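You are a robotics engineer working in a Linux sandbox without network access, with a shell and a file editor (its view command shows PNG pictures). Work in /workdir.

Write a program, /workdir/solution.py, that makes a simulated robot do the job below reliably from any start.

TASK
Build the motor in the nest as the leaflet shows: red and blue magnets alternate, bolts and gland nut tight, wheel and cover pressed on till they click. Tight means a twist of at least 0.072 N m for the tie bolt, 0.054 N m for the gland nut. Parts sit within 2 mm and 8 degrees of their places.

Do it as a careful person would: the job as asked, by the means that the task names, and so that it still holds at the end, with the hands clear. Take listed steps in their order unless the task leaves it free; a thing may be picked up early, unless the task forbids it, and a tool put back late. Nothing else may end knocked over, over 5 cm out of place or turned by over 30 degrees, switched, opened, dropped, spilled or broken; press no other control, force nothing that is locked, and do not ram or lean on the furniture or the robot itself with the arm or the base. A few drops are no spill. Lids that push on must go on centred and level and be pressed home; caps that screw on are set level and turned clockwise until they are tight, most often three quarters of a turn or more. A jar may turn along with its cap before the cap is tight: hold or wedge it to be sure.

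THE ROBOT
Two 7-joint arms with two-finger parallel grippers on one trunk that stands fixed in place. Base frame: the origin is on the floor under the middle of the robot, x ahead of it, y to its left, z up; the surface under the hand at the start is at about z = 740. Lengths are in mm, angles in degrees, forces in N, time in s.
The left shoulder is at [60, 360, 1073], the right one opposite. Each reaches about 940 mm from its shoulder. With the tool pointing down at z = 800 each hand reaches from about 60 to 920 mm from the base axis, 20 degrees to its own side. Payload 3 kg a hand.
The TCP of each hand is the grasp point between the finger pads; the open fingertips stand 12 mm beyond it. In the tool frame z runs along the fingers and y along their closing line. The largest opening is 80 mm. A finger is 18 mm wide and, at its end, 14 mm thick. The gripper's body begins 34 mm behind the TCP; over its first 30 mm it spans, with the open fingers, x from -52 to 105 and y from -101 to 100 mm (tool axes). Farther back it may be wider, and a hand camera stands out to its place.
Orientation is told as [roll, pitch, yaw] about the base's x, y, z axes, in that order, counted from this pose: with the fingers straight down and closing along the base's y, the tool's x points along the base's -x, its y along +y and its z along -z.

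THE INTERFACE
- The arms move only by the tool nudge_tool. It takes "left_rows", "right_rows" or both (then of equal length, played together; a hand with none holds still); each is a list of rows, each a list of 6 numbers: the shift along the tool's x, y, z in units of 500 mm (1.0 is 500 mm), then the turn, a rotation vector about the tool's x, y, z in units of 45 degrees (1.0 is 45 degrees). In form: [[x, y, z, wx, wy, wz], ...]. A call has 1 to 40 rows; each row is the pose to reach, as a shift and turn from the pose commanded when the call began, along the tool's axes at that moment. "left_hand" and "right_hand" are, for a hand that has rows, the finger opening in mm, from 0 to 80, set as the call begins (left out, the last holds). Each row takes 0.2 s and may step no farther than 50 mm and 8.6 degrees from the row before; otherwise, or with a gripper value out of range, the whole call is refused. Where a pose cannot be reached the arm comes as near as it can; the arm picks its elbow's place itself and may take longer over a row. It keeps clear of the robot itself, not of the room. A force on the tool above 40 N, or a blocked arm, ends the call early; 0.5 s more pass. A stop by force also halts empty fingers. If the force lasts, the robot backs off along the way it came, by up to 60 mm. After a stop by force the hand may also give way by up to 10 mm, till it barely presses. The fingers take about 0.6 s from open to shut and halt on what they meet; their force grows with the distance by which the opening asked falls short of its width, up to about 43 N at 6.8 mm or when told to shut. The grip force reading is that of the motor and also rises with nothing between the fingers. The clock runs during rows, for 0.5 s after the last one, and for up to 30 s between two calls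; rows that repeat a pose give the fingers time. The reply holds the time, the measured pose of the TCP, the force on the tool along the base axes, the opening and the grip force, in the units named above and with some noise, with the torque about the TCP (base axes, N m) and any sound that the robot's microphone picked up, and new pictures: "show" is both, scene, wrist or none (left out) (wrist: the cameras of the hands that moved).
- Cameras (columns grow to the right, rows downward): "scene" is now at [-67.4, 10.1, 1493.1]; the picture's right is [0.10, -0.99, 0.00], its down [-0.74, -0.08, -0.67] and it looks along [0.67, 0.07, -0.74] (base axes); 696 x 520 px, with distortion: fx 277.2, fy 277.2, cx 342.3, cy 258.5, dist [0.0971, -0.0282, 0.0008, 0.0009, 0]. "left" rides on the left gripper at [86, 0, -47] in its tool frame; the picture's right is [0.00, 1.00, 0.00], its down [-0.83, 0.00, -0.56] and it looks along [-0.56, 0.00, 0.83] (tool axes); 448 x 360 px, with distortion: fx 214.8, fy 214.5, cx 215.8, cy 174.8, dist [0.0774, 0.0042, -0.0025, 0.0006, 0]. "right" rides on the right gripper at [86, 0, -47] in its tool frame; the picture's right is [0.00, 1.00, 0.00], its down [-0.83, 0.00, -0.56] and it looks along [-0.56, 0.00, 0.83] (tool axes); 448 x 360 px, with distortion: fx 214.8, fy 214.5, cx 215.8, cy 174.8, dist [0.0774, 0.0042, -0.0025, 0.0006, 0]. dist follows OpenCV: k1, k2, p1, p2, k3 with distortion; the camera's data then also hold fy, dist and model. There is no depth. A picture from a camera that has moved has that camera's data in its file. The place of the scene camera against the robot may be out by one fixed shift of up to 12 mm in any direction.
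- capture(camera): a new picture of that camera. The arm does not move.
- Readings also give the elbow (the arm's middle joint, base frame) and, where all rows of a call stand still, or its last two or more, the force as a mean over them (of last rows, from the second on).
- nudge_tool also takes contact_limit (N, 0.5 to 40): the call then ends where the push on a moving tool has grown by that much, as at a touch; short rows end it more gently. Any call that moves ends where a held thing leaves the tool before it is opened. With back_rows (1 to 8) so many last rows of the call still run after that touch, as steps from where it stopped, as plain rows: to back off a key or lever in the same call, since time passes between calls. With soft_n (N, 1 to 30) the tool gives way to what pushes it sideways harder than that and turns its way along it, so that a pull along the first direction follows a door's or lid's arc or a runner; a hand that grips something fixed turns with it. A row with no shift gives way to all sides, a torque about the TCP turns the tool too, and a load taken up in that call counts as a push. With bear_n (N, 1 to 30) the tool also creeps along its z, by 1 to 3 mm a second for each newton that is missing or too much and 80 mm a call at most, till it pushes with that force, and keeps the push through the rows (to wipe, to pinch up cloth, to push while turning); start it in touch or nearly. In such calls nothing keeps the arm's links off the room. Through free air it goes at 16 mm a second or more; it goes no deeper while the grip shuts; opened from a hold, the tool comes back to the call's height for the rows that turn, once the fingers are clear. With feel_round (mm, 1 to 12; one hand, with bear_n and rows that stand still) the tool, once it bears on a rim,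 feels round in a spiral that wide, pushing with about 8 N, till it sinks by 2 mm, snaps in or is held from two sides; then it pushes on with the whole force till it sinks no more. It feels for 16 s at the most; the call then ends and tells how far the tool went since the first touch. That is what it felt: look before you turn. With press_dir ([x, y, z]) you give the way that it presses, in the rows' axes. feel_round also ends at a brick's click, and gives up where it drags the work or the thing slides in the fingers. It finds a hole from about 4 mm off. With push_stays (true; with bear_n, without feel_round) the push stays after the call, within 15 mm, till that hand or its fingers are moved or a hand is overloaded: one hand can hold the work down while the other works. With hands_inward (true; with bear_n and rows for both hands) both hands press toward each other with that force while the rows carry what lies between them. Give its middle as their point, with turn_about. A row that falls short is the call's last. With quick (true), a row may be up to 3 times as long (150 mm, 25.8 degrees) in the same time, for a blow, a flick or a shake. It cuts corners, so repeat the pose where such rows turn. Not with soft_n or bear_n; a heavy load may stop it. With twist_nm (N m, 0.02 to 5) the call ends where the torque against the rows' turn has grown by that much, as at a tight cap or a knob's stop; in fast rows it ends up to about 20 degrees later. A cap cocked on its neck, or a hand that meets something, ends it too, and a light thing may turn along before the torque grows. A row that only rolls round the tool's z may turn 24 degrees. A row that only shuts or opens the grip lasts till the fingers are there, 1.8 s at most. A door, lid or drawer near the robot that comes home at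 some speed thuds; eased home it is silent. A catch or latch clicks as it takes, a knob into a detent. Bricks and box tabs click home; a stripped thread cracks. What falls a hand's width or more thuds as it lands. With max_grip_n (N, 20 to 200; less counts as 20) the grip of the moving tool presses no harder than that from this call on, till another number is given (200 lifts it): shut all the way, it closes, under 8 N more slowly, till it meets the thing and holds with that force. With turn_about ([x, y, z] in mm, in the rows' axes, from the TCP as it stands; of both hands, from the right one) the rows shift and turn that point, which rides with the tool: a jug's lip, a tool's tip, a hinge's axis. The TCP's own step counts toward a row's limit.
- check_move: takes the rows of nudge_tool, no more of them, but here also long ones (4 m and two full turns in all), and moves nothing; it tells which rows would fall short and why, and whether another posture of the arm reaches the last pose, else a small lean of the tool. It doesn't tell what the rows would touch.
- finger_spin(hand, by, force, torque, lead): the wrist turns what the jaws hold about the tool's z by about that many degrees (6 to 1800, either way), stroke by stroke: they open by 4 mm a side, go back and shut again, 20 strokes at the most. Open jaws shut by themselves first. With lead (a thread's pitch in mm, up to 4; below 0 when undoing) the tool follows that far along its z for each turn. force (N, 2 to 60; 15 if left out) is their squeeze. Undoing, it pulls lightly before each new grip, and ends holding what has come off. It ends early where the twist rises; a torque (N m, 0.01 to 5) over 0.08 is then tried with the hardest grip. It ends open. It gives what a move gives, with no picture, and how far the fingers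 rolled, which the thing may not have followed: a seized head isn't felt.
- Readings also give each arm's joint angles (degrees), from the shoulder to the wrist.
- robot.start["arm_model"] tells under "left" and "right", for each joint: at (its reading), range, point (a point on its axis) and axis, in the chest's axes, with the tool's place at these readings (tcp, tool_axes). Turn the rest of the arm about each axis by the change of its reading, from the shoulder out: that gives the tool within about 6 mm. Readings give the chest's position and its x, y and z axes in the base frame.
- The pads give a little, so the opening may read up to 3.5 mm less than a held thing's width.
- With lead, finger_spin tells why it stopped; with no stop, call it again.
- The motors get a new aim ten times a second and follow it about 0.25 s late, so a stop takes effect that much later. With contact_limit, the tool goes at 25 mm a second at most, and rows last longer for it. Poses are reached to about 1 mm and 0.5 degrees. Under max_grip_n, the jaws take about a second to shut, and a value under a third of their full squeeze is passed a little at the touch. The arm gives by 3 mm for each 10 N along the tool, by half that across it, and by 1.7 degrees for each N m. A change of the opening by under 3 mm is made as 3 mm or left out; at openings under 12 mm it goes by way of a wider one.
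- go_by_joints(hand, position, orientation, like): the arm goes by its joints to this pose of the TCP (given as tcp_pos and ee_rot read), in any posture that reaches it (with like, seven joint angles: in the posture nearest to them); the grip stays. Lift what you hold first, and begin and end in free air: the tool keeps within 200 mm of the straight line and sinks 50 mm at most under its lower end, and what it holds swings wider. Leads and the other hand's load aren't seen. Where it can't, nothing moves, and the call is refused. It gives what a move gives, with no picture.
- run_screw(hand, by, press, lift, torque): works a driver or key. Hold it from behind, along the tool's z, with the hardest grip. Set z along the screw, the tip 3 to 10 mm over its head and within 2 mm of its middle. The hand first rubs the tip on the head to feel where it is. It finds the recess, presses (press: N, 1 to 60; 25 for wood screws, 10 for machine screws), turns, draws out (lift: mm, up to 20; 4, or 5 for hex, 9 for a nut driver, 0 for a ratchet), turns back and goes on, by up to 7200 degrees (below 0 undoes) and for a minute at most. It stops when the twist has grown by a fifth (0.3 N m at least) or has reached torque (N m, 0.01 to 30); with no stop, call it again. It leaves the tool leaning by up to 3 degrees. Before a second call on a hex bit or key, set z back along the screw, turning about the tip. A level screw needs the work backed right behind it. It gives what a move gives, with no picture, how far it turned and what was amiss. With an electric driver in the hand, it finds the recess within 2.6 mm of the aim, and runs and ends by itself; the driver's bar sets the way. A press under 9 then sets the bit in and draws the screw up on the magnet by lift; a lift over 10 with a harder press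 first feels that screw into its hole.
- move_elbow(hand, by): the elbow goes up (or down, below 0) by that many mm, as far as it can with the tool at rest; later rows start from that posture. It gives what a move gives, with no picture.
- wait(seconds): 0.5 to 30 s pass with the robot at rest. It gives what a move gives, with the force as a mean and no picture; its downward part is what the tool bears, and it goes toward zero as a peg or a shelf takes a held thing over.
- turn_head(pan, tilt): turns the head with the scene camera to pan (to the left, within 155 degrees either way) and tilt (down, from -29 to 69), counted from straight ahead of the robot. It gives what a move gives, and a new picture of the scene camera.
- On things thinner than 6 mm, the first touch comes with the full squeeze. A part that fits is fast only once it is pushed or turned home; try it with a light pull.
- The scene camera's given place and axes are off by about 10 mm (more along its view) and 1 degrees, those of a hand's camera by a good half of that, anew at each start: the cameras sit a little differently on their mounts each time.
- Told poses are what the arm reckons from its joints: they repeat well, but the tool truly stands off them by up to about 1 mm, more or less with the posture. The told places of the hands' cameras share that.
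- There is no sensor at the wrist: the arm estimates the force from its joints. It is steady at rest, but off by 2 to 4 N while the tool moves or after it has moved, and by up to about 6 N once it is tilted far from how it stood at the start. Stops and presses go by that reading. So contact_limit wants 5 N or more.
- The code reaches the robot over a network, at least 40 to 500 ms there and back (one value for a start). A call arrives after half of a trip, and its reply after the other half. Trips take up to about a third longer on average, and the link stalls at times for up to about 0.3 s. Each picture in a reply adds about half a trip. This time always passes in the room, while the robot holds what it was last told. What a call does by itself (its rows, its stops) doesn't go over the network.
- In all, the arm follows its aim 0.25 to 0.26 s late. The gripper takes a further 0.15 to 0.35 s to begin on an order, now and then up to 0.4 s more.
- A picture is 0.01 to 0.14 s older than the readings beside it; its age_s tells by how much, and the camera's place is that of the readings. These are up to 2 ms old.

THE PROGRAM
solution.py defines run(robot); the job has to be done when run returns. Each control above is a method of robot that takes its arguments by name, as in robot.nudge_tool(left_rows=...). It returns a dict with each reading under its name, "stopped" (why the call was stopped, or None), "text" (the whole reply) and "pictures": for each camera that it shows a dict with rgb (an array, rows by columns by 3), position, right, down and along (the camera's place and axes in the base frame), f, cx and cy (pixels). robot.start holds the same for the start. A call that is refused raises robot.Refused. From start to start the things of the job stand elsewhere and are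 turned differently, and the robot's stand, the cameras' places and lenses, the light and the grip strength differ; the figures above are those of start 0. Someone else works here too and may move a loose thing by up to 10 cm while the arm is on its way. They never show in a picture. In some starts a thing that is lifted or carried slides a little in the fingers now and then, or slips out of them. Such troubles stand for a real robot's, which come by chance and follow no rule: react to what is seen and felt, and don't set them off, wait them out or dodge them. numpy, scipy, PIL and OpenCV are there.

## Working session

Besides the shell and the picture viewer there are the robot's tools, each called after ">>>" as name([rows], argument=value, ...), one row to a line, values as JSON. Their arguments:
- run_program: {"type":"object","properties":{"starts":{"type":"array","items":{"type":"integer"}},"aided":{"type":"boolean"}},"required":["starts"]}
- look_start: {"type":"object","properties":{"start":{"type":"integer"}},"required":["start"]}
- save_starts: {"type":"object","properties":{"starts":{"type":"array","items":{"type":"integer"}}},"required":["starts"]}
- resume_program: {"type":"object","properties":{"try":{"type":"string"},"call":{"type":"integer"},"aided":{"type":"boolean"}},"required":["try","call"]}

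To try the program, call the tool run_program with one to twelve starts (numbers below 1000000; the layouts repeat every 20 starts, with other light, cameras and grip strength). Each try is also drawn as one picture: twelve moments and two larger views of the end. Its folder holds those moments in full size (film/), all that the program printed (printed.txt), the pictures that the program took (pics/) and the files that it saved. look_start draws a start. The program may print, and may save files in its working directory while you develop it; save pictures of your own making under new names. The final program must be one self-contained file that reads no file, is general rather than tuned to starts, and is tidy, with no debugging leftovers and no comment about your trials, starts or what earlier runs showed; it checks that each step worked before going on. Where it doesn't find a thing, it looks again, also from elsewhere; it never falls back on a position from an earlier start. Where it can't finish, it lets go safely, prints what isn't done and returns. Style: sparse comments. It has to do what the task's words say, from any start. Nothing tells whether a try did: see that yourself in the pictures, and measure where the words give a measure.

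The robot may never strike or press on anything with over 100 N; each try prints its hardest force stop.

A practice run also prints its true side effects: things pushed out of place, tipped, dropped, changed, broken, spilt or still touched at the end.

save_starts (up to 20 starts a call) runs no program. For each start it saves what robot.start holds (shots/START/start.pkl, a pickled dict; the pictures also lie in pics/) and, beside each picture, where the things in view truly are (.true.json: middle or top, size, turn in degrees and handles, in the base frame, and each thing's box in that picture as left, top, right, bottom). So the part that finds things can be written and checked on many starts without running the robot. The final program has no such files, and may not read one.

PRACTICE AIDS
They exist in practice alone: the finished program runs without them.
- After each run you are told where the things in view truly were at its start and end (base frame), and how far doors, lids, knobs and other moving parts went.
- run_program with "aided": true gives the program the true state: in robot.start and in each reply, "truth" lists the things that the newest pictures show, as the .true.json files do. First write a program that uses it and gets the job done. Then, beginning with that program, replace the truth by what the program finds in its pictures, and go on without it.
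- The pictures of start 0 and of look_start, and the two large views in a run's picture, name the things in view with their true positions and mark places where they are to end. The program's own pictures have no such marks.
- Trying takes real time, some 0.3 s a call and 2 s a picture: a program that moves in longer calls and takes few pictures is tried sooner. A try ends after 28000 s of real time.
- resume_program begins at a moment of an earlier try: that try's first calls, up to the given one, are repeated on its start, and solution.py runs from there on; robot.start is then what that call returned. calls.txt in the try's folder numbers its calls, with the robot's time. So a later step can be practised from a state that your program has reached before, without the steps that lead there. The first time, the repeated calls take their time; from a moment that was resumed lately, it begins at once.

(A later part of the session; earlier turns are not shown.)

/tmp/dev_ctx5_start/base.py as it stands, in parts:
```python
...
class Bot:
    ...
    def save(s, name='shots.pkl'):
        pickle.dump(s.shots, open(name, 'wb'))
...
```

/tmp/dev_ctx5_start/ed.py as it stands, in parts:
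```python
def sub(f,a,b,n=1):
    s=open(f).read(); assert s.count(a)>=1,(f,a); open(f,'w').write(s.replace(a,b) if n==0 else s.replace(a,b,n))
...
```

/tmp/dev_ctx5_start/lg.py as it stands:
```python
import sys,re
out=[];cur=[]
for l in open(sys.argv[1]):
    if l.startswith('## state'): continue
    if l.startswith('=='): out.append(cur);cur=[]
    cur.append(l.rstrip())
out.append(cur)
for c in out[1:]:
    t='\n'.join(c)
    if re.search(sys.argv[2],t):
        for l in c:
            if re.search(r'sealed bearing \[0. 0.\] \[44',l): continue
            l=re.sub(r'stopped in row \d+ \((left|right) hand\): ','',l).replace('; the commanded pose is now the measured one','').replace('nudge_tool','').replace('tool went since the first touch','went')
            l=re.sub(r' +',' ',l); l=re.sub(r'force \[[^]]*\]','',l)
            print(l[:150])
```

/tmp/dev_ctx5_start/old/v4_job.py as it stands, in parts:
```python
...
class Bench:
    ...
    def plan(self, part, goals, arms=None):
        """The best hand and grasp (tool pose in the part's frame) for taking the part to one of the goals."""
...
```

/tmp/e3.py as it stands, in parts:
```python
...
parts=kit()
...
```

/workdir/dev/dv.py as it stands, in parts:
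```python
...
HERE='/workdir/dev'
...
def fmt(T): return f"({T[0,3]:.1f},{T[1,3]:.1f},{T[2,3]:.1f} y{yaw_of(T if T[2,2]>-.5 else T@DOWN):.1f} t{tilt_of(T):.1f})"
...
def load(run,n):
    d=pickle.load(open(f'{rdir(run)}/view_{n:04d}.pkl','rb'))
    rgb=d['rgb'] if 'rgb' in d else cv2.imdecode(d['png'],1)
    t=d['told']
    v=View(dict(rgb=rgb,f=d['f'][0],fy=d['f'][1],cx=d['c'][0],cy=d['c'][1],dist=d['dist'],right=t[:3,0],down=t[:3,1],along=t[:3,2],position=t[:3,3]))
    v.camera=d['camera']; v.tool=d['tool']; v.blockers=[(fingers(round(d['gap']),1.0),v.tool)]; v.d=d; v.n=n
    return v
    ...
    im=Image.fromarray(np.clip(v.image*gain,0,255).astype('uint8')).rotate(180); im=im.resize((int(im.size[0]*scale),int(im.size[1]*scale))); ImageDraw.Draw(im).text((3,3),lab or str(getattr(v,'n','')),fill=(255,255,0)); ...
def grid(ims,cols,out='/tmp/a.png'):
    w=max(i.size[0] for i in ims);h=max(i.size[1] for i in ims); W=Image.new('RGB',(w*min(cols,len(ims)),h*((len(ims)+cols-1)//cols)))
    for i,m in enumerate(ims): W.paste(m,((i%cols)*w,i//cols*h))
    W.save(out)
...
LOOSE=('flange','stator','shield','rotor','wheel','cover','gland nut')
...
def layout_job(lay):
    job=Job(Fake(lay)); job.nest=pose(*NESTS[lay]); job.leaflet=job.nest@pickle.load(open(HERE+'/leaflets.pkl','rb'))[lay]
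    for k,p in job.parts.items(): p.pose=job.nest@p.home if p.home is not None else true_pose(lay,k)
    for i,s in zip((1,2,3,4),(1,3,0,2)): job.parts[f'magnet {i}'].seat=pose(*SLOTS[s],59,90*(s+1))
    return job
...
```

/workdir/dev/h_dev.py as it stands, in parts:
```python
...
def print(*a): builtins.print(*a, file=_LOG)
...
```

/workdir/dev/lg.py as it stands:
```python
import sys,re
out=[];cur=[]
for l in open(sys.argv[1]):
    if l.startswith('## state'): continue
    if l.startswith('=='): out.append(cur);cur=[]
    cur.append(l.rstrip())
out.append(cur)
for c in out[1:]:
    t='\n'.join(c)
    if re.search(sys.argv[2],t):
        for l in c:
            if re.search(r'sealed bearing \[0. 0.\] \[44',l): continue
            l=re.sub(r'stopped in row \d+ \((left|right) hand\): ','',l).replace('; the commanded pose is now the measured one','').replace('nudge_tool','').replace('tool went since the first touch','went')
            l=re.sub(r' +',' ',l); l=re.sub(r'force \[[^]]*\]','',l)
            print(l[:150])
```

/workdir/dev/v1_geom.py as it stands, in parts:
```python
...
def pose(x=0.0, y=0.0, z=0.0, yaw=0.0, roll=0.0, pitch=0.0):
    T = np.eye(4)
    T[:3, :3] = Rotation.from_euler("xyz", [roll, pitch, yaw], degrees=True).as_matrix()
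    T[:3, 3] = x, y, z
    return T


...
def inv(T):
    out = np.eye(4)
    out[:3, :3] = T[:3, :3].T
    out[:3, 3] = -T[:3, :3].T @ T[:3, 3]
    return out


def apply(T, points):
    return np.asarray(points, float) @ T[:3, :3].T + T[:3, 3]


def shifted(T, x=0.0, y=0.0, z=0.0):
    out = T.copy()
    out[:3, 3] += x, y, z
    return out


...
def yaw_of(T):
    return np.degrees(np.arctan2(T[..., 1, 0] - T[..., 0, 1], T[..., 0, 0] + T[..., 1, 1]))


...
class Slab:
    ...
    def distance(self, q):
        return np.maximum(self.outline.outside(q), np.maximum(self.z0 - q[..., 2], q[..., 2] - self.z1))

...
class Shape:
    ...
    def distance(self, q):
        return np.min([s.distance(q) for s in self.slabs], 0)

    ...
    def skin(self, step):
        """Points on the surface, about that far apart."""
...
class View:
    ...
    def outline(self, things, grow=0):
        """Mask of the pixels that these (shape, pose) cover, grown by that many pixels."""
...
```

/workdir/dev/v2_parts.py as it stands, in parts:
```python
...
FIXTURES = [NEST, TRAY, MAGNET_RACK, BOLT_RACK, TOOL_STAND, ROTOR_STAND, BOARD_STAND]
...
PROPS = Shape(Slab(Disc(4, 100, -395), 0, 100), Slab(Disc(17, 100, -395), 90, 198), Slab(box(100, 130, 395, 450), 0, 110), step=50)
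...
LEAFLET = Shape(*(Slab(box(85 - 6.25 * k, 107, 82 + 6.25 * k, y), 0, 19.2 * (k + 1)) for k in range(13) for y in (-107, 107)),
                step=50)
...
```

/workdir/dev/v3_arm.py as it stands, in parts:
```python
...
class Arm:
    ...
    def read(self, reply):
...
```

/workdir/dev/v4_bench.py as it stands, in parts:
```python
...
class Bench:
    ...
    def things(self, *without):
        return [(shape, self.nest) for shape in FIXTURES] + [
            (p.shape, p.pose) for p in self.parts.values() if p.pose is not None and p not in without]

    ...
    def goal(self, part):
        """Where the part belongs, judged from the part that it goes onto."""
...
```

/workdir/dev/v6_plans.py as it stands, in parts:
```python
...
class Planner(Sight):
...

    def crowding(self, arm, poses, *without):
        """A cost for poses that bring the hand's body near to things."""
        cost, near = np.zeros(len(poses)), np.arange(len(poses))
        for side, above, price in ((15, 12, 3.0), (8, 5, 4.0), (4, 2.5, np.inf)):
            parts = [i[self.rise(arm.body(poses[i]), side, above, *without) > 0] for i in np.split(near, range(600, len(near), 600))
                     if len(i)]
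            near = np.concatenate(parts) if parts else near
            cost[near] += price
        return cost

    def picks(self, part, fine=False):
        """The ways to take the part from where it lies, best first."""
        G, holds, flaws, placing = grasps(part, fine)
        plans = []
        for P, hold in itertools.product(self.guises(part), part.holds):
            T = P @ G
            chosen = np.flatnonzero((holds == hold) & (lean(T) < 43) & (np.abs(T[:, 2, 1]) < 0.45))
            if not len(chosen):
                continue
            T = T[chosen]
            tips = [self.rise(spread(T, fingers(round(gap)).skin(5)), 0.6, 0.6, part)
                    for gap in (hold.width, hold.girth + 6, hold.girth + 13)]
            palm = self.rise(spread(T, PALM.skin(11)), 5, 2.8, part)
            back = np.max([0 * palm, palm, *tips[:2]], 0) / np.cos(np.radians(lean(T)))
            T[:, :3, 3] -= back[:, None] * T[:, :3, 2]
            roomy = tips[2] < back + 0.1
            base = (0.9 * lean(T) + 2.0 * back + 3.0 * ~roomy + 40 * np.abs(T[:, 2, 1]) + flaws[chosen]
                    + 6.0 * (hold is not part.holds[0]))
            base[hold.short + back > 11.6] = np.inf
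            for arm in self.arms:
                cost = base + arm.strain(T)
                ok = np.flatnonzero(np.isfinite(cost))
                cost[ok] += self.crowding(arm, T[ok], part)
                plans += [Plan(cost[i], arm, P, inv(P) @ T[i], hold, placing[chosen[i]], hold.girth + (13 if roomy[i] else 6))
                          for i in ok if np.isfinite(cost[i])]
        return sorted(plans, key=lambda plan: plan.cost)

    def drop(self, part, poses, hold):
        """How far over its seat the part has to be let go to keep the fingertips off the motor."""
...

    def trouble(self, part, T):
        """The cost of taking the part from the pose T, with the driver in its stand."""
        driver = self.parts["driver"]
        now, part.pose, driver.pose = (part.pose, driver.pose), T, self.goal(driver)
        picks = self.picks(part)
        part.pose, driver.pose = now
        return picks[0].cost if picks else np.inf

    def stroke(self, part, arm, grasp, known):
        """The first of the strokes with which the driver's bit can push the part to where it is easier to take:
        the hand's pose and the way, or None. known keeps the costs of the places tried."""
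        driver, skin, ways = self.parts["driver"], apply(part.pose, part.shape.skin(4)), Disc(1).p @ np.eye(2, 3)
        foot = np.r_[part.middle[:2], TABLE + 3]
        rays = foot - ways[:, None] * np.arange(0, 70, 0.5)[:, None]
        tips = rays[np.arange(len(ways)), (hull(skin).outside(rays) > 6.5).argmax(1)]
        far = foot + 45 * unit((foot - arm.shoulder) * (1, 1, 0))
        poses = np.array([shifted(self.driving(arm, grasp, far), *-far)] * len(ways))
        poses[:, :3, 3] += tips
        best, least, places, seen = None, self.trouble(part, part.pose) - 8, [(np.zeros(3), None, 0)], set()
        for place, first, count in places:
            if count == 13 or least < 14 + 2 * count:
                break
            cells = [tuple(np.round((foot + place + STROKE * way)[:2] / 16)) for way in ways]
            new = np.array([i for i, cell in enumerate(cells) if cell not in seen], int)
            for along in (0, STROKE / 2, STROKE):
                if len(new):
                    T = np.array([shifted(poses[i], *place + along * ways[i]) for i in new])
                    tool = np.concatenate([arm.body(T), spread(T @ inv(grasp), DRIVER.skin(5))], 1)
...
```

```bash
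cd /workdir/dev; python3 lg.py ../runs/036_start323/log.txt '== fit flange' | head -70; echo; python3 lg.py ../runs/036_start326/log.txt '== fit rotor' | head -60
```

```text
== fit flange t=220
 confirm v61 True 0.76 [-0.04 -0.55 -0. -0.27 -0.07 -0.02] (125.2,53.7,0.3 y5.9 t0.2) TRUE[125, 54, 7] z0..13 y-174 t0
 confirm v62 True 0.82 [ 0.17 0.01 -0.35 0.18 -0.24 0.07] (125.4,53.8,-0.1 y5.9 t0.1) TRUE[125, 54, 7] z0..13 y-174 t0
 confirm v62 True 0.79 [ 0.01 -0.04 -0.15 0.17 -0.24 0.05] (125.2,53.7,0.1 y5.9 t0.1) TRUE[125, 54, 7] z0..13 y-174 t0
 gripped left (0.2,-0.0,14.7 y0.0 t179.9) lean 0 cost 11 gap 59.3 j [29. 62. -7. 69. 8. 50. 26.]
DROPPED flange row 2 of 21 at (125.3,53.6,49.1 y5.7 t0.6)
 recognise v73 5503 0.78 (124.2,56.7,0.3 y6.2 t0.3) TRUE[124, 57, 7] z0..13 y-174 t0
 FOUND flange (124.2,56.7,0.3 y6.2 t0.3) TRUE[124, 57, 7] z0..13 y-174 t0
 confirm v76 True 0.77 [ 0.32 -0.04 0.07 -0.24 0.16 0. ] (124.5,56.6,0.4 y6.3 t0.1) TRUE[124, 57, 7] z0..13 y-174 t0
 confirm v77 True 0.82 [ 0.03 0.36 -0.29 0.05 -0.22 -0.02] (124.6,57.0,0.1 y6.2 t0.2) TRUE[124, 57, 7] z0..13 y-174 t0
 confirm v77 True 0.76 [-0.07 0.26 -0.09 0.08 -0.27 -0.05] (124.5,56.9,0.3 y6.2 t0.2) TRUE[124, 57, 7] z0..13 y-174 t0
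 gripped left (-0.4,0.0,14.3 y-0.0 t179.8) lean 0 cost 12 gap 59.3 j [30. 62. -9. 70. 10. 49. 26.]
 [81 ] row 7 (left): the held thing left the tool
the flange slipped out of the left hand
 recognise v87 5628 0.49 (138.8,76.4,0.8 y87.6 t0.1) TRUE[139, 76, 7] z0..14 y-92 t180
 recognise v95 5743 0.51 (138.9,76.3,0.7 y-2.4 t0.1) TRUE[139, 76, 7] z0..14 y-92 t180
 FOUND flange (138.9,76.3,0.7 y-2.4 t0.1) TRUE[139, 76, 7] z0..14 y-92 t180
 confirm v98 True 0.53 [-0.13 0.14 0.02 0.08 0.11 -0.01] (138.8,76.5,0.8 y-2.4 t0.2) TRUE[139, 76, 7] z0..14 y-92 t180
 confirm v99 True 0.52 [ 0.2 0.02 0.08 -0.03 -0.25 -0. ] (139.0,76.5,0.8 y-2.4 t0.2) TRUE[139, 76, 7] z0..14 y-92 t180
 confirm v99 True 0.52 [ 0.01 0.05 0.21 -0.01 -0.23 0.03] (138.8,76.5,1.0 y-2.4 t0.2) TRUE[139, 76, 7] z0..14 y-92 t180
 gripped left (-0.2,-0.0,14.1 y0.0 t179.8) lean 0 cost 10 gap 59.3 j [28. 63. -9. 67. 10. 50. 15.]
 in hand v103 0.36 0.68 [-0.03 0.22 -0.02 0.13 -0.16 0.02] load (0.5,0.4,51.7 y-0.2 t0.1) TRUE[0, 0, 58] z51..65 y-90 t180
 [105 ] row 2 (left): touch
 lowered to 2.3 (0.2,-0.5,40.9 y-0.2 t0.1) 
 sunk [ 0.3 -0.4 3.9]
 inspect v109 False 0.24 [-0.02 -0.19 0.26 -0.06 -0.34 0. ] | rival 0.42 (0.1,-0.4,41.2 y-0.0 t0.3) TRUE[0, 0, 47] z40..54 y-90 t180 | base None
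the flange does not sit in its place
 confirm v114 False 0.46 [-0.07 -0.21 2.79 0.29 0.32 -0.02] (-0.1,-0.2,39.8 y-0.0 t0.4) TRUE[0, 0, 47] z40..54 y-90 t180
 recognise v116 5013 0.45 (-0.0,-0.5,40.4 y-0.1 t0.1) TRUE[0, 0, 47] z40..54 y-90 t180
 recognise v124 4879 0.45 (-0.1,-0.3,40.4 y-0.1 t0.1) TRUE[0, 0, 47] z40..54 y-90 t180
 recognise v132 4701 0.45 (0.1,-0.4,40.4 y-0.1 t0.1) TRUE[0, 0, 47] z40..54 y-90 t180
 recognise v140 4740 0.45 (-0.1,-0.4,40.5 y-0.1 t0.3) TRUE[0, 0, 47] z40..54 y-90 t180
 recognise v148 4706 0.45 (0.1,-0.4,40.6 y-0.1 t0.1) TRUE[0, 0, 47] z40..54 y-90 t180
 FOUND flange (-0.0,-0.5,40.4 y-0.1 t0.1) TRUE[0, 0, 47] z40..54 y-90 t180
 confirm v151 True 0.5 [ 0.08 -0.32 0.24 0.21 0.1 0. ] (0.1,-0.8,40.6 y-0.1 t0.2) TRUE[0, 0, 47] z40..54 y-90 t180
 confirm v152 True 0.36 [-0.65 -0.42 0.16 -0. -0.34 -0.02] (0.5,-0.2,40.8 y-0.1 t0.2) TRUE[0, 0, 47] z40..54 y-90 t180
 confirm v152 True 0.42 [-0.01 0.22 0.44 0.27 -0.4 0.08] (0.1,-0.5,41.1 y-0.0 t0.5) TRUE[0, 0, 47] z40..54 y-90 t180
 gripped left (-0.3,0.0,13.6 y0.0 t179.9) lean 1 cost 10 gap 59.3 j [41. 43. -9. 99. 9. 39. 28.]
 [156 ] row 5 (left): the held thing left the tool
the flange slipped out of the left hand
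 confirm v160 False 0.22 [ 0.21 0.23 0.43 -0.19 0.15 -2.51] (0.2,3.2,37.4 y-2.5 t0.2) TRUE[-6, 4, 49] z42..56 y-93 t180
 recognise v162 5098 0.43 (-6.0,3.8,42.7 y-2.9 t0.4) TRUE[-6, 4, 49] z42..56 y-93 t180
 recognise v170 5033 0.45 (-6.4,3.9,42.7 y-3.0 t0.2) TRUE[-6, 4, 49] z42..56 y-93 t180
TIME LIMIT

== fit rotor t=422
 confirm v119 True 0.74 [ 0.07 -0.16 -0.34 -0.28 0.03 0.51] (244.1,316.4,-0.1 y45.8 t0.2) TRUE[244, 316, 57] z0..115 y-44 t0
 confirm v120 True 0.69 [ 0.7 0.54 -0.34 0.03 0.21 -0.15] (244.6,317.0,-0.4 y45.7 t0.4) TRUE[244, 316, 57] z0..115 y-44 t0
 confirm v120 True 0.67 [-0. 0.36 0.45 -0.06 0.04 -0.23] (244.1,316.7,0.4 y45.6 t0.3) TRUE[244, 316, 57] z0..115 y-44 t0
 gripped left (0.1,-0.1,94.3 y-45.0 t180.0) lean 0 cost 3 gap 9.1 j [-1. 54. 1. 71. -1. 56. 0.]
DROPPED rotor row 5 of 21 at (172.8,224.4,25.9 y32.2 t0.1)
 recognise v131 2358 0.39 (239.4,158.6,15.8 y-126.3 t89.4) TRUE[205, 112, 16] z-3..36 y-37 t90
 FOUND rotor (239.4,158.6,15.8 y-126.3 t89.4) TRUE[205, 112, 16] z-3..36 y-37 t90
 STROKE rotor (239.4,158.6,15.8 y-126.3 t89.4) None 0
no hand can get at the rotor
 STROKE rotor (239.4,158.6,15.8 y-126.3 t89.4) None 0
no hand can get at the rotor
 STROKE rotor (239.4,158.6,15.8 y-126.3 t89.4) None 0
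no hand can get at the rotor
 STROKE rotor (239.4,158.6,15.8 y-126.3 t89.4) None 0
no hand can get at the rotor
```

```bash
cd /workdir/dev; cat > /tmp/t4.py <<'E'
exec(open('/workdir/dev/dv.py').read())
import matplotlib; matplotlib.use('Agg'); import matplotlib.pyplot as plt
fig,ax=plt.subplots(1,2,figsize=(15,10))
cols=dict(zip(LOOSE,'rgbcmyk')); D={k:[] for k in LOOSE}
for lay in range(20):
    job=layout_job(lay)
    for k in LOOSE:
        p=job.parts[k]; c=p.pose[:3,3]+(0,0,3)
        sk=apply(p.pose,p.shape.skin(3)); sk[:,2]=743
        df=min(sh.distance(apply(inv(job.nest),sk)).min() for sh in FIXTURES+[PROPS]); dl=LEAFLET.distance(apply(inv(job.leaflet),sk)).min()
        dp=min(q.shape.distance(apply(inv(q.pose),sk)).min() for q in map(job.parts.get,LOOSE) if q is not p)
        D[k].append((df,dl,dp,min(np.hypot(*(a.shoulder-c)[:2]) for a in job.arms),c[0],c[1]))
        ax[0].plot(-c[1],c[0],cols[k]+'o'); r=apply(inv(job.nest),c); ax[1].plot(-r[1],r[0],cols[k]+'o')
    P=apply(inv(job.nest)@job.leaflet,[(0,-210,0),(0,210,0)]); ax[1].plot(-P[:,1],P[:,0],'k-',lw=.3)
for sh in FIXTURES:
    P=sh.slabs[0].outline.p; P=np.vstack([P,P[:1]]); ax[1].plot(-P[:,1],P[:,0],'k-')
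for a in ax: a.set_aspect('equal')
plt.tight_layout(); plt.savefig('/tmp/a.png',dpi=80)
for k,v in D.items():
    v=np.array(v); print(k,'fix',np.sort(v[:,0])[:5].round(),'leaf',np.sort(v[:,1])[:3].round(),'part',np.sort(v[:,2])[:3].round(),'far',np.sort(v[:,3])[-3:].round(),'x',v[:,4].min(),v[:,4].max(),'y',v[:,5].min(),v[:,5].max())
E
OMP_NUM_THREADS=1 python3 /tmp/t4.py
```

```text
Traceback (most recent call last):
  File "/tmp/t4.py", line 2, in <module>
    import matplotlib; matplotlib.use('Agg'); import matplotlib.pyplot as plt
    ^^^^^^^^^^^^^^^^^
ModuleNotFoundError: No module named 'matplotlib'
```

```bash
cd /workdir/dev; cat > /tmp/t4.py <<'E'
exec(open('/workdir/dev/dv.py').read())
im=Image.new('RGB',(1100,1300),'white'); d=ImageDraw.Draw(im)
A=lambda p:(600-p[1]*.85,640-(p[0]-250)*.85); B=lambda p:(550-p[1]*.85,1000-p[0]*.85)
cols=dict(zip(LOOSE,['red','green','blue','cyan','magenta','orange','black'])); D={k:[] for k in LOOSE}
def dot(p,c): d.ellipse([p[0]-4,p[1]-4,p[0]+4,p[1]+4],fill=c)
for lay in range(20):
    job=layout_job(lay)
    for k in LOOSE:
        p=job.parts[k]; c=p.pose[:3,3]+(0,0,3)
        sk=apply(p.pose,p.shape.skin(3)); sk[:,2]=743
        df=min(sh.distance(apply(inv(job.nest),sk)).min() for sh in FIXTURES+[PROPS]); dl=LEAFLET.distance(apply(inv(job.leaflet),sk)).min()
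        dp=min(q.shape.distance(apply(inv(q.pose),sk)).min() for q in map(job.parts.get,LOOSE) if q is not p)
        D[k].append((df,dl,dp,min(np.hypot(*(a.shoulder-c)[:2]) for a in job.arms),c[0],c[1]))
        dot(A(c),cols[k]); r=apply(inv(job.nest),c); dot(B(r),cols[k])
    P=apply(inv(job.nest)@job.leaflet,[(0,-210,0),(0,210,0)]); d.line([B(p) for p in P],fill='gray')
for sh in FIXTURES:
    P=sh.slabs[0].outline.p; P=np.vstack([P,P[:1]]); d.line([B(p) for p in P],fill='black')
im.save('/tmp/a.png')
for k,v in D.items():
    v=np.array(v); print(k,'fix',np.sort(v[:,0])[:5].round(),'leaf',np.sort(v[:,1])[:3].round(),'part',np.sort(v[:,2])[:3].round(),'far',np.sort(v[:,3])[-3:].round(),'x',v[:,4].min(),v[:,4].max(),'y',v[:,5].min(),v[:,5].max())
E
OMP_NUM_THREADS=1 python3 /tmp/t4.py
```

```text
flange fix [ 3.  3. 12. 14. 17.] leaf [33. 35. 46.] part [23. 43. 48.] far [788. 806. 863.] x 412.0 860.0 y -159.0 583.0
stator fix [ 6.  7. 21. 24. 30.] leaf [ 31. 129. 137.] part [35. 38. 47.] far [726. 743. 826.] x 430.0 880.0 y -134.0 636.0
shield fix [ 3. 14. 15. 21. 28.] leaf [30. 66. 70.] part [24. 39. 47.] far [813. 817. 848.] x 365.0 905.0 y -9.0 562.0
rotor fix [-3. -3. 20. 28. 29.] leaf [26. 31. 32.] part [40. 42. 48.] far [759. 789. 821.] x 432.0 847.0 y 14.0 463.0
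wheel fix [-0.  7. 12. 13. 13.] leaf [ 40.  83. 145.] part [39. 44. 60.] far [703. 797. 823.] x 378.0 833.0 y -477.0 76.0
cover fix [ 1.  8.  9. 18. 28.] leaf [ 79. 108. 118.] part [29. 51. 52.] far [720. 763. 768.] x 391.0 813.0 y -458.0 216.0
gland nut fix [10. 12. 13. 14. 14.] leaf [26. 34. 46.] part [44. 48. 57.] far [787. 804. 860.] x 323.0 877.0 y -299.0 223.0
```

View /tmp/a.png

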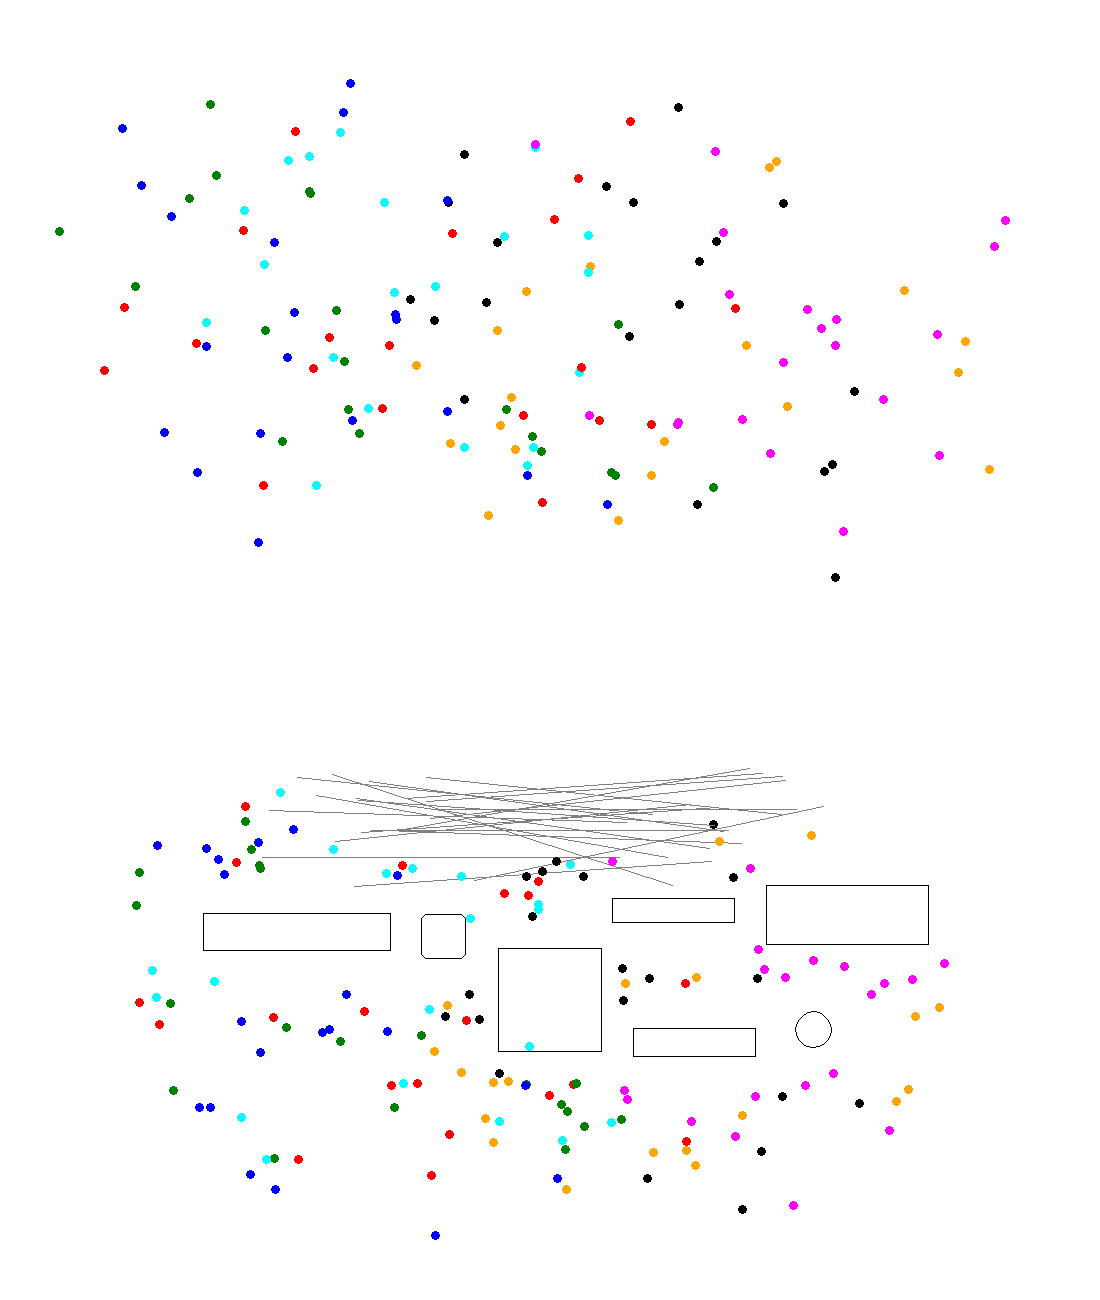

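```bash
cd /workdir/dev; cat ed.py; python3 - <<'E'
from ed import *
sub('v6_plans.py','''    def crowding(self, arm, poses, *without):
        """A cost for poses that bring the hand's body near to things."""
        cost, near = np.zeros(len(poses)), np.arange(len(poses))
        for side, above, price in ((15, 12, 3.0), (8, 5, 4.0), (4, 2.5, np.inf)):''','''    def crowding(self, arm, poses, *without, care=1.0):
        """A cost for poses that bring the hand's body near to things."""
        cost, near = np.zeros(len(poses)), np.arange(len(poses))
        for side, above, price in ((15, 12, 3.0), (8, 5, 4.0), (4 * care, 2.5 * care, np.inf)):''')
sub('v6_plans.py','''    def picks(self, part, fine=False):
        """The ways to take the part from where it lies, best first."""''','''    def picks(self, part, fine=False, care=1.0):
        """The ways to take the part from where it lies, best first. If a fine search finds none, it is made again with
        less room to spare."""''')
sub('v6_plans.py','''PALM.skin(11)), 5, 2.8, part)''','''PALM.skin(11)), 5 * care, 2.8 * care, part)''')
sub('v6_plans.py','''                    + 6.0 * (hold is not part.holds[0]))''','''                    + 6.0 * (hold is not part.holds[0]) + 25 * (1 - care))''')
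sub('v6_plans.py','''self.crowding(arm, T[ok], part)
                plans +=''','''self.crowding(arm, T[ok], part, care=care)
                plans +=''')
sub('v6_plans.py','''        return sorted(plans, key=lambda plan: plan.cost)

    def drop''','''        return self.picks(part, True, 0.2) if fine and care == 1 and not plans else sorted(plans, key=lambda plan: plan.cost)

    def drop''')
sub('v6_plans.py','''    def trouble(self, part, T):''','''    def trouble(self, part, T, fine=False):''')
sub('v6_plans.py','''        picks = self.picks(part)
        part.pose, driver.pose = now''','''        picks = self.picks(part) or fine and self.picks(part, True)
        part.pose, driver.pose = now''')
sub('v6_plans.py','''        best, least, places, seen = None, self.trouble(part, part.pose) - 8, [(np.zeros(3), None, 0)], set()
''','''        here = tuple(np.round(foot[:2] / 16))
        known[here] = self.trouble(part, part.pose, True)
        best, least, places, seen = None, known[here] - 8, [(np.zeros(3), None, 0)], {here}
''')
E
cat > rl.py <<'E'
exec(open('/workdir/dev/dv.py').read())
import sys
LEAF=pickle.load(open(HERE+'/leaflets.pkl','rb'))
def random_job(seed):
    rng=np.random.default_rng(seed); job=layout_job(int(rng.integers(20)))
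    job.nest=pose(*NESTS[int(rng.integers(20))]); job.leaflet=job.nest@LEAF[int(rng.integers(20))]
    for k,p in job.parts.items(): p.pose=job.nest@p.home if p.home is not None else None
    for k in LOOSE:
        p=job.parts[k]; big=k in ('flange','stator','shield','rotor')
        while True:
            T=job.nest@pose(rng.uniform(-280,245),rng.uniform(*((-160,490) if big else (-470,140))),0,rng.uniform(0,360))
            sk=apply(T,p.shape.skin(3)); sk[:,2]=743
            if min(sh.distance(apply(inv(job.nest),sk)).min() for sh in FIXTURES+[PROPS])<3 or LEAFLET.distance(apply(inv(job.leaflet),sk)).min()<26: continue
            if min([99]+[q.shape.distance(apply(inv(q.pose),sk)).min() for q in map(job.parts.get,LOOSE) if q.pose is not None])<23: continue
            if min(np.hypot(*(a.shoulder-T[:3,3])[:2]) for a in job.arms)>866 or T[0,3]<320: continue
            break
        p.pose=T
    return job
def rake_sim(job,p):
    drv=job.parts['driver']; pk=job.picks(drv)[0]; known={}; n=0
    if job.trouble(p,p.pose)<30: return 0
    for n in range(24):
        s=job.stroke(p,pk.arm,pk.grasp,known)
        if s is None: break
        p.pose=shifted(p.pose,*s[1]*18.5)
    return n
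def run_layout(job,tag):
    for k,p in job.parts.items():
        if k=='driver': continue
        if k in LOOSE:
            r=inv(job.nest)@p.pose; t=time.time(); c0=job.trouble(p,p.pose); n=rake_sim(job,p)
            P=job.picks(p) if c0<14 else job.picks(p,True); c=P[0].cost if P else np.inf
            if c>45 or n>11: print(tag,'nest',job.nest[:2,3],k,f'({r[0,3]:.0f},{r[1,3]:.0f} y{yaw_of(r):.0f}) c0={c0:.0f} strokes={n} ->',fmt(inv(job.nest)@p.pose),f'c={c:.0f} {time.time()-t:.0f}s',flush=True)
        p.pose=job.goal(p); p.fitted=True
if __name__=='__main__':
    for seed in range(int(sys.argv[1]),int(sys.argv[2])): run_layout(random_job(seed) if seed>=20 else layout_job(seed),seed)
E
(OMP_NUM_THREADS=1 timeout 560 python3 rl.py 0 60 > /tmp/r0.txt & OMP_NUM_THREADS=1 timeout 560 python3 rl.py 60 120 > /tmp/r1.txt; wait); cat /tmp/r0.txt /tmp/r1.txt
```

```text
def sub(f,a,b,n=1):
    s=open(f).read(); assert s.count(a)>=1,(f,a); open(f,'w').write(s.replace(a,b) if n==0 else s.replace(a,b,n))
def cut(f,a,b,new):
    s=open(f).read(); i=s.index(a); j=s.index(b,i+1) if b else len(s); open(f,'w').write(s[:i]+new+s[j:])
29 nest [670. 100.] gland nut (227,-337 y150) c0=inf strokes=12 -> (111.9,-508.7,0.0 y150.3 t0.0) c=7 38s
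39 nest [670. 100.] shield (232,356 y43) c0=inf strokes=0 -> (232.4,356.1,0.0 y42.6 t0.0) c=inf 1s
44 nest [720. -50.] shield (123,27 y53) c0=inf strokes=0 -> (122.9,27.4,0.0 y52.8 t0.0) c=72 3s
74 nest [620. 150.] flange (229,346 y-175) c0=inf strokes=0 -> (228.7,345.7,0.0 y-174.8 t0.0) c=49 1s
78 nest [670.  50.] wheel (156,-320 y-165) c0=inf strokes=12 -> (55.4,-206.0,0.0 y-165.4 t0.0) c=11 79s
```

```bash
cd /workdir/dev; python3 lg.py ../runs/036_start339/log.txt '== fit front bearing' | head -50; echo; python3 lg.py ../runs/036_start329/log.txt '== fit (balance|washer)' | head -110
```

```text
== fit front bearing t=268
 confirm v72 True 0.82 [ 0.04 -0.31 -0.12 -0.02 0.07 -0.01] (80.0,210.7,16.9 y-0.0 t0.1) TRUE[80, 211, 21] z17..25 y-90 t0
 confirm v73 True 0.79 [ 0.26 0.07 -0.15 -0.1 -0.12 -0. ] (80.3,210.7,16.7 y-0.0 t0.1) TRUE[80, 211, 21] z17..25 y-90 t0
 confirm v73 True 0.76 [ 0.16 0.14 -0.08 -0.14 -0.23 0.01] (80.2,210.8,16.8 y-0.0 t0.2) TRUE[80, 211, 21] z17..25 y-90 t0
 gripped left (0.0,-0.0,14.7 y-15.0 t179.8) lean 0 cost 2 gap 24.8 j [ 14. 44. -1. 100. 2. 36. -3.]
DROPPED front bearing row 8 of 16 at (30.4,79.6,71.4 y-9.3 t0.3)
 recognise v84 541 0.8 (29.5,76.0,-0.3 y-0.1 t0.1) TRUE[29, 76, 4] z0..8 y-97 t0
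 FOUND front bearing (29.5,76.0,-0.3 y-0.1 t0.1) TRUE[29, 76, 4] z0..8 y-97 t0
 STROKE front bearing (29.5,76.0,-0.3 y-0.1 t0.1) (0, array([-0.95, 0.31, 0. ])) 2
 confirm v89 True 0.8 [ 0.36 0.07 -0.07 0.28 -0.48 0.17] (100.3,-306.4,5.0 y0.2 t0.6)
 confirm v90 True 0.78 [ 0.17 -0.4 -0.14 -0. -0.19 0.46] (100.8,-306.7,4.9 y0.6 t0.7) TRUE[99, -307, 159] z92..226 y-90 t0
 confirm v90 True 0.75 [-0. -0.32 0.04 -0.02 -0.02 0.5 ] (100.3,-306.7,5.0 y0.7 t0.6) TRUE[99, -307, 159] z92..226 y-90 t0
 gripped right (-0.1,-0.0,199.5 y-0.0 t179.8) lean 1 cost 2 gap 41.9 j [ 14. 27. -11. 101. 7. 52. -0.]
 [95 ] heard: thud
DROPPED driver row 8 of 31 at (95.7,-218.2,93.5 y0.6 t0.6)
 STROKE front bearing (29.5,76.0,-0.3 y-0.1 t0.1) (0, array([-0.95, 0.31, 0. ])) 2
 recognise v101 9011 0.24 (92.7,-196.9,291.0 y-13.6 t179.0) TRUE[89, -205, 151] z81..222 y-92 t9
 recognise v128 2084 0.33 (116.8,-268.2,20.2 y122.9 t89.7)
 recognise v136 6527 0.56 (98.0,-237.8,27.3 y-146.6 t90.2)
 FOUND driver (98.0,-237.8,27.3 y-146.6 t90.2)
 confirm v140 True 0.45 [ 0.28 -0.71 0.07 0.25 0.23 -0.09] (101.1,-244.6,26.7 y-149.5 t89.9)
 confirm v141 True 0.53 [-0.46 0.92 0.02 -0.03 -0.01 -0.41] (101.0,-243.1,26.8 y-152.7 t89.9)
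 confirm v142 True 0.47 [ 0.06 -0.4 0.01 0.23 0.18 0.09] (99.2,-240.4,26.2 y-152.6 t89.6)
 confirm v142 True 0.42 [ 0.06 0.06 -0.03 0.11 -0.01 0.13] (101.2,-242.9,26.6 y-152.6 t89.8)
 gripped right (0.0,11.2,135.7 y-90.0 t95.1) lean 7 cost 46 gap 42.9 j [ 11. 39. 10. 112. -24. 25. -83.]
 HANDED False
there is no room to set the driver down
 in hand v146 0.27 0.44 [-0.01 0.02 0.95 0.13 0.23 -0.18] load (73.8,6.7,203.0 y-147.1 t84.7)
 confirm v146 True 0.56 [-0.47 -0.3 0. 0. -0. 0. ] (27.1,74.7,-0.3 y-0.1 t0.1) TRUE[29, 76, 4] z0..8 y-97 t0
 STROKE front bearing (27.1,74.7,-0.3 y-0.1 t0.1) None 0
 HANDED False
there is no room to set the driver down
 in hand v147 0.27 0.43 [-0.01 -0.03 0.9 0.18 0.27 -0.26] load (70.8,6.5,203.0 y-147.1 t84.8)
 confirm v147 False 0.25 [ 0.2 0.07 0. 0. -0. 0. ] (32.3,81.7,-0.3 y-0.1 t0.1) TRUE[29, 76, 4] z0..8 y-97 t0
 HANDED False
there is no room to set the driver down

== fit balance ring t=849
 confirm v261 True 0.72 [-0.06 0.06 0.08 -0.02 -0.18 -0. ] (81.0,327.1,17.1 y-0.0 t0.2) TRUE[80, 327, 21] z17..25 y-90 t0
 confirm v262 True 0.6 [ 0.14 -0.15 0.12 -0.07 -0.31 -0.01] (81.1,326.9,17.2 y-0.0 t0.5) TRUE[80, 327, 21] z17..25 y-90 t0
 confirm v262 True 0.67 [ 0. -0.02 0.14 -0.15 -0.54 -0.02] (81.0,327.0,17.2 y-0.0 t0.7) TRUE[80, 327, 21] z17..25 y-90 t0
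 gripped left (-0.1,-0.0,7.2 y-0.0 t179.9) lean 1 cost 2 gap 31.0 j [-10. 43. 4. 104. -5. 32. -3.]
DROPPED balance ring row 6 of 20 at (49.5,201.2,63.9 y-11.1 t0.7)
 recognise v273 946 0.58 (29.0,246.8,7.7 y179.9 t179.7) TRUE[28, 247, 4] z0..8 y-72 t180
 FOUND balance ring (29.0,246.8,7.7 y179.9 t179.7) TRUE[28, 247, 4] z0..8 y-72 t180
 confirm v276 True 0.81 [-0.11 0.18 -0.12 0.02 0.03 0. ] (28.9,247.0,7.5 y179.9 t179.7) TRUE[28, 247, 4] z0..8 y-72 t180
 confirm v277 True 0.75 [-0.62 0.08 0.06 -0.35 -0.48 -0.06] (29.2,247.1,7.6 y179.9 t179.5) TRUE[28, 247, 4] z0..8 y-72 t180
 confirm v277 True 0.75 [ 0.06 0.16 0.29 -0.35 -0.59 -0.08] (28.9,247.2,7.8 y179.9 t179.4) TRUE[28, 247, 4] z0..8 y-72 t180
 gripped left (0.0,0.0,-5.1 y-160.0 t0.1) lean 1 cost 6 gap 30.7 j [ 1. 38. 0. 117. -0. 25. -19.]
 HANDED False
 [282 ] row 3 (left): touch
 ASIDE (-9.9,219.7,7.6 y169.9 t179.9)
 confirm v285 True 0.8 [-0.25 -0.21 -0.16 0.02 0. 0. ] (-10.2,219.8,7.6 y169.9 t179.9) TRUE[-11, 220, 4] z0..8 y-81 t180
 confirm v286 True 0.72 [ 0.15 0.08 0.09 -0.18 -0.41 -0. ] (-10.0,219.9,7.7 y169.9 t179.5) TRUE[-11, 220, 4] z0..8 y-81 t180
 confirm v286 True 0.72 [ 0.03 0.08 0.15 -0.19 -0.62 -0. ] (-10.2,219.9,7.8 y169.9 t179.3) TRUE[-11, 220, 4] z0..8 y-81 t180
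 gripped left (-0.4,-0.1,-4.8 y-170.0 t0.0) lean 1 cost 5 gap 31.2 j [ 3. 34. 1. 125. -2. 20. -14.]
 HANDED False
 ASIDE (-9.6,219.4,7.6 y159.9 t179.9)
 confirm v294 True 0.82 [ 0.38 -0.13 -0.2 0. -0. 0. ] (-9.5,219.9,7.6 y159.9 t180.0) TRUE[-10, 220, 4] z0..8 y-91 t179
 confirm v295 True 0.72 [-0.01 -0.08 0.09 -0.18 -0.4 -0. ] (-9.6,219.8,7.7 y159.9 t179.5) TRUE[-10, 220, 4] z0..8 y-91 t179
 confirm v295 True 0.72 [-0.01 -0.02 0.05 -0.18 -0.55 0. ] (-9.6,219.9,7.7 y159.9 t179.4) TRUE[-10, 220, 4] z0..8 y-91 t179
 gripped left (-0.5,-0.0,-5.0 y180.0 t0.1) lean 1 cost 5 gap 30.5 j [ 2. 34. 2. 125. -3. 20. -14.]
 HANDED False
 [300 ] row 3 (left): the force on the tool passed its limit at 40 N (the readings are from after the stop)
 ASIDE (-10.0,219.9,7.8 y150.1 t179.8)
 confirm v303 True 0.79 [ 0.15 0.23 -0.19 0.01 -0.03 0. ] (-9.8,220.2,7.6 y149.9 t179.9) TRUE[-10, 220, 4] z0..8 y-102 t180
 confirm v304 True 0.69 [ 0.15 0.11 0.12 -0.2 -0.43 -0.01] (-9.6,220.4,7.7 y149.9 t179.6) TRUE[-10, 220, 4] z0..8 y-102 t180
 confirm v304 True 0.71 [ 0.05 0.09 0.17 -0.23 -0.69 -0.02] (-9.8,220.3,7.8 y149.9 t179.3) TRUE[-10, 220, 4] z0..8 y-102 t180
 gripped left (-0.2,0.0,-4.8 y170.0 t0.0) lean 1 cost 5 gap 30.7 j [ 1. 34. 2. 125. -4. 21. -13.]
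 HANDED False
 [309 ] row 3 (left): touch
 ASIDE (-10.3,220.5,7.5 y140.0 t179.8)
 confirm v312 True 0.81 [-0.39 0.57 -0.19 0.05 0.02 0. ] (-10.3,220.6,7.6 y139.9 t179.9) TRUE[-11, 220, 4] z0..8 y-112 t180
 confirm v313 True 0.74 [ 0.23 -0.22 0.18 -0.15 -0.32 -0.01] (-10.1,220.4,7.8 y139.9 t179.7) TRUE[-11, 220, 4] z0..8 y-112 t180
 confirm v313 True 0.72 [ 0.04 -0. 0.27 0.01 -0.4 -0. ] (-10.3,220.6,7.9 y139.9 t179.6) TRUE[-11, 220, 4] z0..8 y-112 t180
 gripped left (-0.8,0.3,-4.6 y160.0 t0.0) lean 0 cost 5 gap 31.2 j [ 1. 34. 3. 125. -5. 21. -12.]
 HANDED False
 [318 ] row 3 (left): touch
 ASIDE (-9.4,219.8,7.7 y129.9 t179.7)
 confirm v321 True 0.81 [-0.33 0.23 -0.2 -0.02 -0.02 0. ] (-9.2,220.2,7.6 y129.9 t180.0) TRUE[-10, 220, 4] z0..8 y-122 t180
 confirm v322 True 0.75 [-0.14 0.57 0.06 -0.14 -0.42 0. ] (-9.4,219.8,7.7 y129.9 t179.5) TRUE[-10, 220, 4] z0..8 y-122 t180
 confirm v322 True 0.7 [-0.21 -0.26 0.08 -0.06 -0.52 0.01] (-9.5,220.0,7.7 y129.9 t179.5) TRUE[-10, 220, 4] z0..8 y-122 t180
 gripped left (0.2,-0.1,-5.1 y150.0 t0.1) lean 1 cost 5 gap 30.5 j [ 0. 34. 3. 124. -6. 21. -12.]
 HANDED False
 [327 ] row 3 (left): touch
 ASIDE (-9.4,220.1,7.2 y120.0 t179.7)
no hand can get at the balance ring
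 confirm v330 True 0.81 [ 0.37 0.42 -0.19 0.01 0.02 0. ] (-9.6,220.4,7.6 y119.9 t179.9) TRUE[-10, 220, 4] z0..8 y-132 t180
 confirm v331 True 0.73 [-0.03 -0.08 0.07 -0.13 -0.41 0.01] (-9.6,220.4,7.7 y119.9 t179.5) TRUE[-10, 220, 4] z0..8 y-132 t180
 confirm v331 True 0.74 [-0.02 -0.03 0.03 -0.14 -0.55 0.01] (-9.6,220.4,7.7 y119.9 t179.3) TRUE[-10, 220, 4] z0..8 y-132 t180
 gripped left (0.4,-0.4,-4.8 y140.0 t0.1) lean 1 cost 5 gap 30.7 j [ -0. 34. 4. 125. -6. 20. -12.]
 HANDED False
 ASIDE (-9.8,220.3,7.5 y110.0 t180.0)
 confirm v339 True 0.79 [-0.44 0.46 -0.17 -0. -0.01 0. ] (-9.3,220.5,7.6 y109.9 t179.9) TRUE[-10, 220, 4] z0..8 y-142 t179
 confirm v340 True 0.69 [ 0.05 0.15 0.1 -0.16 -0.47 -0. ] (-9.3,220.6,7.7 y109.9 t179.6) TRUE[-10, 220, 4] z0..8 y-142 t179
 confirm v340 True 0.71 [-0.03 0.06 0.09 -0.29 -0.67 -0.01] (-9.4,220.6,7.7 y109.9 t179.4) TRUE[-10, 220, 4] z0..8 y-142 t179
 gripped left (-0.1,0.1,-4.8 y130.0 t0.1) lean 1 cost 5 gap 31.2 j [ -1. 34. 4. 124. -6. 21. -11.]
 HANDED False
 [345 ] row 3 (left): the force on the tool passed its limit at 40 N (the readings are from after the stop)
 ASIDE (-10.4,220.5,7.7 y100.0 t179.8)
 confirm v348 True 0.8 [ 0.48 -0.31 -0.16 0.08 0.02 0. ] (-10.4,220.7,7.7 y99.9 t179.9) TRUE[-11, 220, 4] z0..9 y-152 t179
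 confirm v349 True 0.75 [ 0.01 -0.03 0.11 -0.12 -0.32 -0.01] (-10.4,220.7,7.8 y99.9 t179.6) TRUE[-11, 220, 4] z0..9 y-152 t179
 confirm v349 True 0.74 [ 0. 0. 0.09 -0.1 -0.52 -0.01] (-10.5,220.7,7.7 y99.9 t179.4) TRUE[-11, 220, 4] z0..9 y-152 t179
 gripped left (-0.1,0.1,-4.7 y120.0 t0.1) lean 1 cost 5 gap 30.5 j [ -1. 34. 4. 125. -7. 20. -11.]
 HANDED False
 ASIDE (-9.8,220.3,7.7 y89.8 t179.8)
 confirm v357 True 0.8 [ 0.43 -0.1 -0.17 0.04 0.02 -0. ] (-9.5,220.9,7.6 y89.9 t179.9) TRUE[-10, 221, 4] z0..8 y-163 t180
 confirm v358 True 0.72 [-0.15 -0.05 0.07 -0.22 -0.45 -0.01] (-9.7,220.9,7.7 y89.9 t179.6) TRUE[-10, 221, 4] z0..8 y-163 t180
 confirm v358 True 0.73 [-0.07 -0.05 -0.03 -0.22 -0.66 -0.01] (-9.6,220.9,7.6 y89.9 t179.4) TRUE[-10, 221, 4] z0..8 y-163 t180
 gripped left (0.0,-0.1,-4.8 y110.0 t0.0) lean 1 cost 5 gap 30.7 j [ -1. 34. 4. 124. -7. 21. -11.]
 HANDED False
 [364 ] row 1 (left): the force on the tool passed its limit at 40 N (the readings are from after the stop)
 ASIDE (-10.4,219.8,7.6 y80.0 t179.9)
 confirm v367 True 0.8 [ 0.06 -0.19 -0.15 -0.01 -0.02 -0. ] (-9.9,219.8,7.7 y79.9 t180.0) TRUE[-11, 220, 4] z0..8 y-172 t180
 confirm v368 True 0.74 [-0.52 0.22 0. -0.11 -0.39 -0. ] (-10.4,220.0,7.7 y79.9 t179.6) TRUE[-11, 220, 4] z0..8 y-172 t180
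 confirm v368 True 0.72 [-0.09 -0.07 -0.36 -0.18 -0.63 -0. ] (-10.0,219.8,7.3 y79.9 t179.4) TRUE[-11, 220, 4] z0..8 y-172 t180
 gripped left (-0.1,0.4,-5.0 y100.0 t0.2) lean 1 cost 5 gap 31.2 j [ -2. 34. 5. 125. -7. 20. -11.]
 HANDED False
 [373 ] row 3 (left): the force on the tool passed its limit at 40 N (the readings are from after the stop)
 ASIDE (-9.8,219.8,7.4 y70.1 t179.7)
 confirm v376 True 0.81 [ 0.16 0.09 -0.21 -0.02 -0.02 0. ] (-9.7,220.1,7.6 y69.9 t179.9) TRUE[-10, 220, 4] z0..8 y177 t180
 confirm v377 True 0.72 [-0.38 -0.27 0.08 -0.19 -0.5 -0. ] (-9.2,219.8,7.7 y69.9 t179.6) TRUE[-10, 220, 4] z0..8 y177 t180
 confirm v377 True 0.72 [ 0.06 0.09 0.46 -0.06 -0.54 0.01] (-9.7,220.2,8.1 y69.9 t179.6) TRUE[-10, 220, 4] z0..8 y177 t180
 gripped left (-0.0,0.8,-4.8 y90.0 t0.1) lean 0 cost 5 gap 30.5 j [ -2. 34. 5. 125. -8. 21. -10.]
 HANDED False
 [382 ] row 3 (left): touch
 ASIDE (-9.5,220.8,8.0 y60.1 t180.0)
no hand can get at the balance ring
 confirm v385 True 0.81 [-0.13 0.07 -0.15 0.04 -0. -0. ] (-9.0,221.1,7.7 y59.9 t179.9) TRUE[-10, 221, 4] z0..8 y167 t180
 confirm v386 True 0.73 [-0.31 0.1 0.01 -0.22 -0.46 -0.01] (-9.4,221.2,7.7 y59.9 t179.6) TRUE[-10, 221, 4] z0..8 y167 t180
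 confirm v386 True 0.74 [-0.07 -0.04 -0.19 -0.28 -0.66 -0.01] (-9.2,221.1,7.5 y59.9 t179.4) TRUE[-10, 221, 4] z0..8 y167 t180
 gripped left (-0.0,-0.2,-5.1 y80.0 t0.1) lean 1 cost 5 gap 31.0 j [ -2. 35. 5. 124. -8. 21. -10.]
 HANDED False
 [391 ] row 3 (left): touch
 ASIDE (-10.2,220.1,7.2 y49.6 t179.8)
 confirm v394 True 0.8 [-0.32 0.25 -0.18 0.03 -0.02 -0. ] (-10.2,220.3,7.6 y49.9 t179.9) TRUE[-11, 220, 4] z0..8 y157 t180
 confirm v395 True 0.73 [ 0.01 0.01 0.1 -0.21 -0.39 -0.01] (-10.2,220.3,7.7 y49.9 t179.7) TRUE[-11, 220, 4] z0..8 y157 t180
 confirm v395 True 0.74 [-0.01 0.03 0.07 -0.15 -0.55 -0.01] (-10.3,220.3,7.7 y49.9 t179.5) TRUE[-11, 220, 4] z0..8 y157 t180
 [397 ] row 3 (left): the force on the tool passed its limit at 40 N (the readings are from after the stop)
 gripped left (0.3,0.9,-5.0 y70.0 t0.2) lean 0 cost 5 gap 31.2 j [ -2. 34. 5. 125. -8. 21. -10.]
 HANDED False
 [400 ] row 3 (left): touch
 ASIDE (-9.9,220.1,7.6 y40.1 t179.8)
 confirm v403 True 0.8 [ 0.23 0. -0.18 0.06 -0. 0.01] (-9.7,220.0,7.6 y39.9 t179.8) TRUE[-10, 220, 4] z0..8 y147 t180
 confirm v404 True 0.74 [-0.04 0.24 0.07 -0.14 -0.33 -0.01] (-9.8,220.3,7.7 y39.9 t179.5) TRUE[-10, 220, 4] z0..8 y147 t180
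 confirm v404 True 0.72 [-0.03 0.11 0.03 -0.18 -0.55 -0.01] (-9.8,220.1,7.7 y39.9 t179.3) TRUE[-10, 220, 4] z0..8 y147 t180
 gripped left (0.0,0.1,-5.3 y60.0 t0.1) lean 1 cost 5 gap 30.5 j [ -2. 34. 6. 125. -8. 20. -10.]
```

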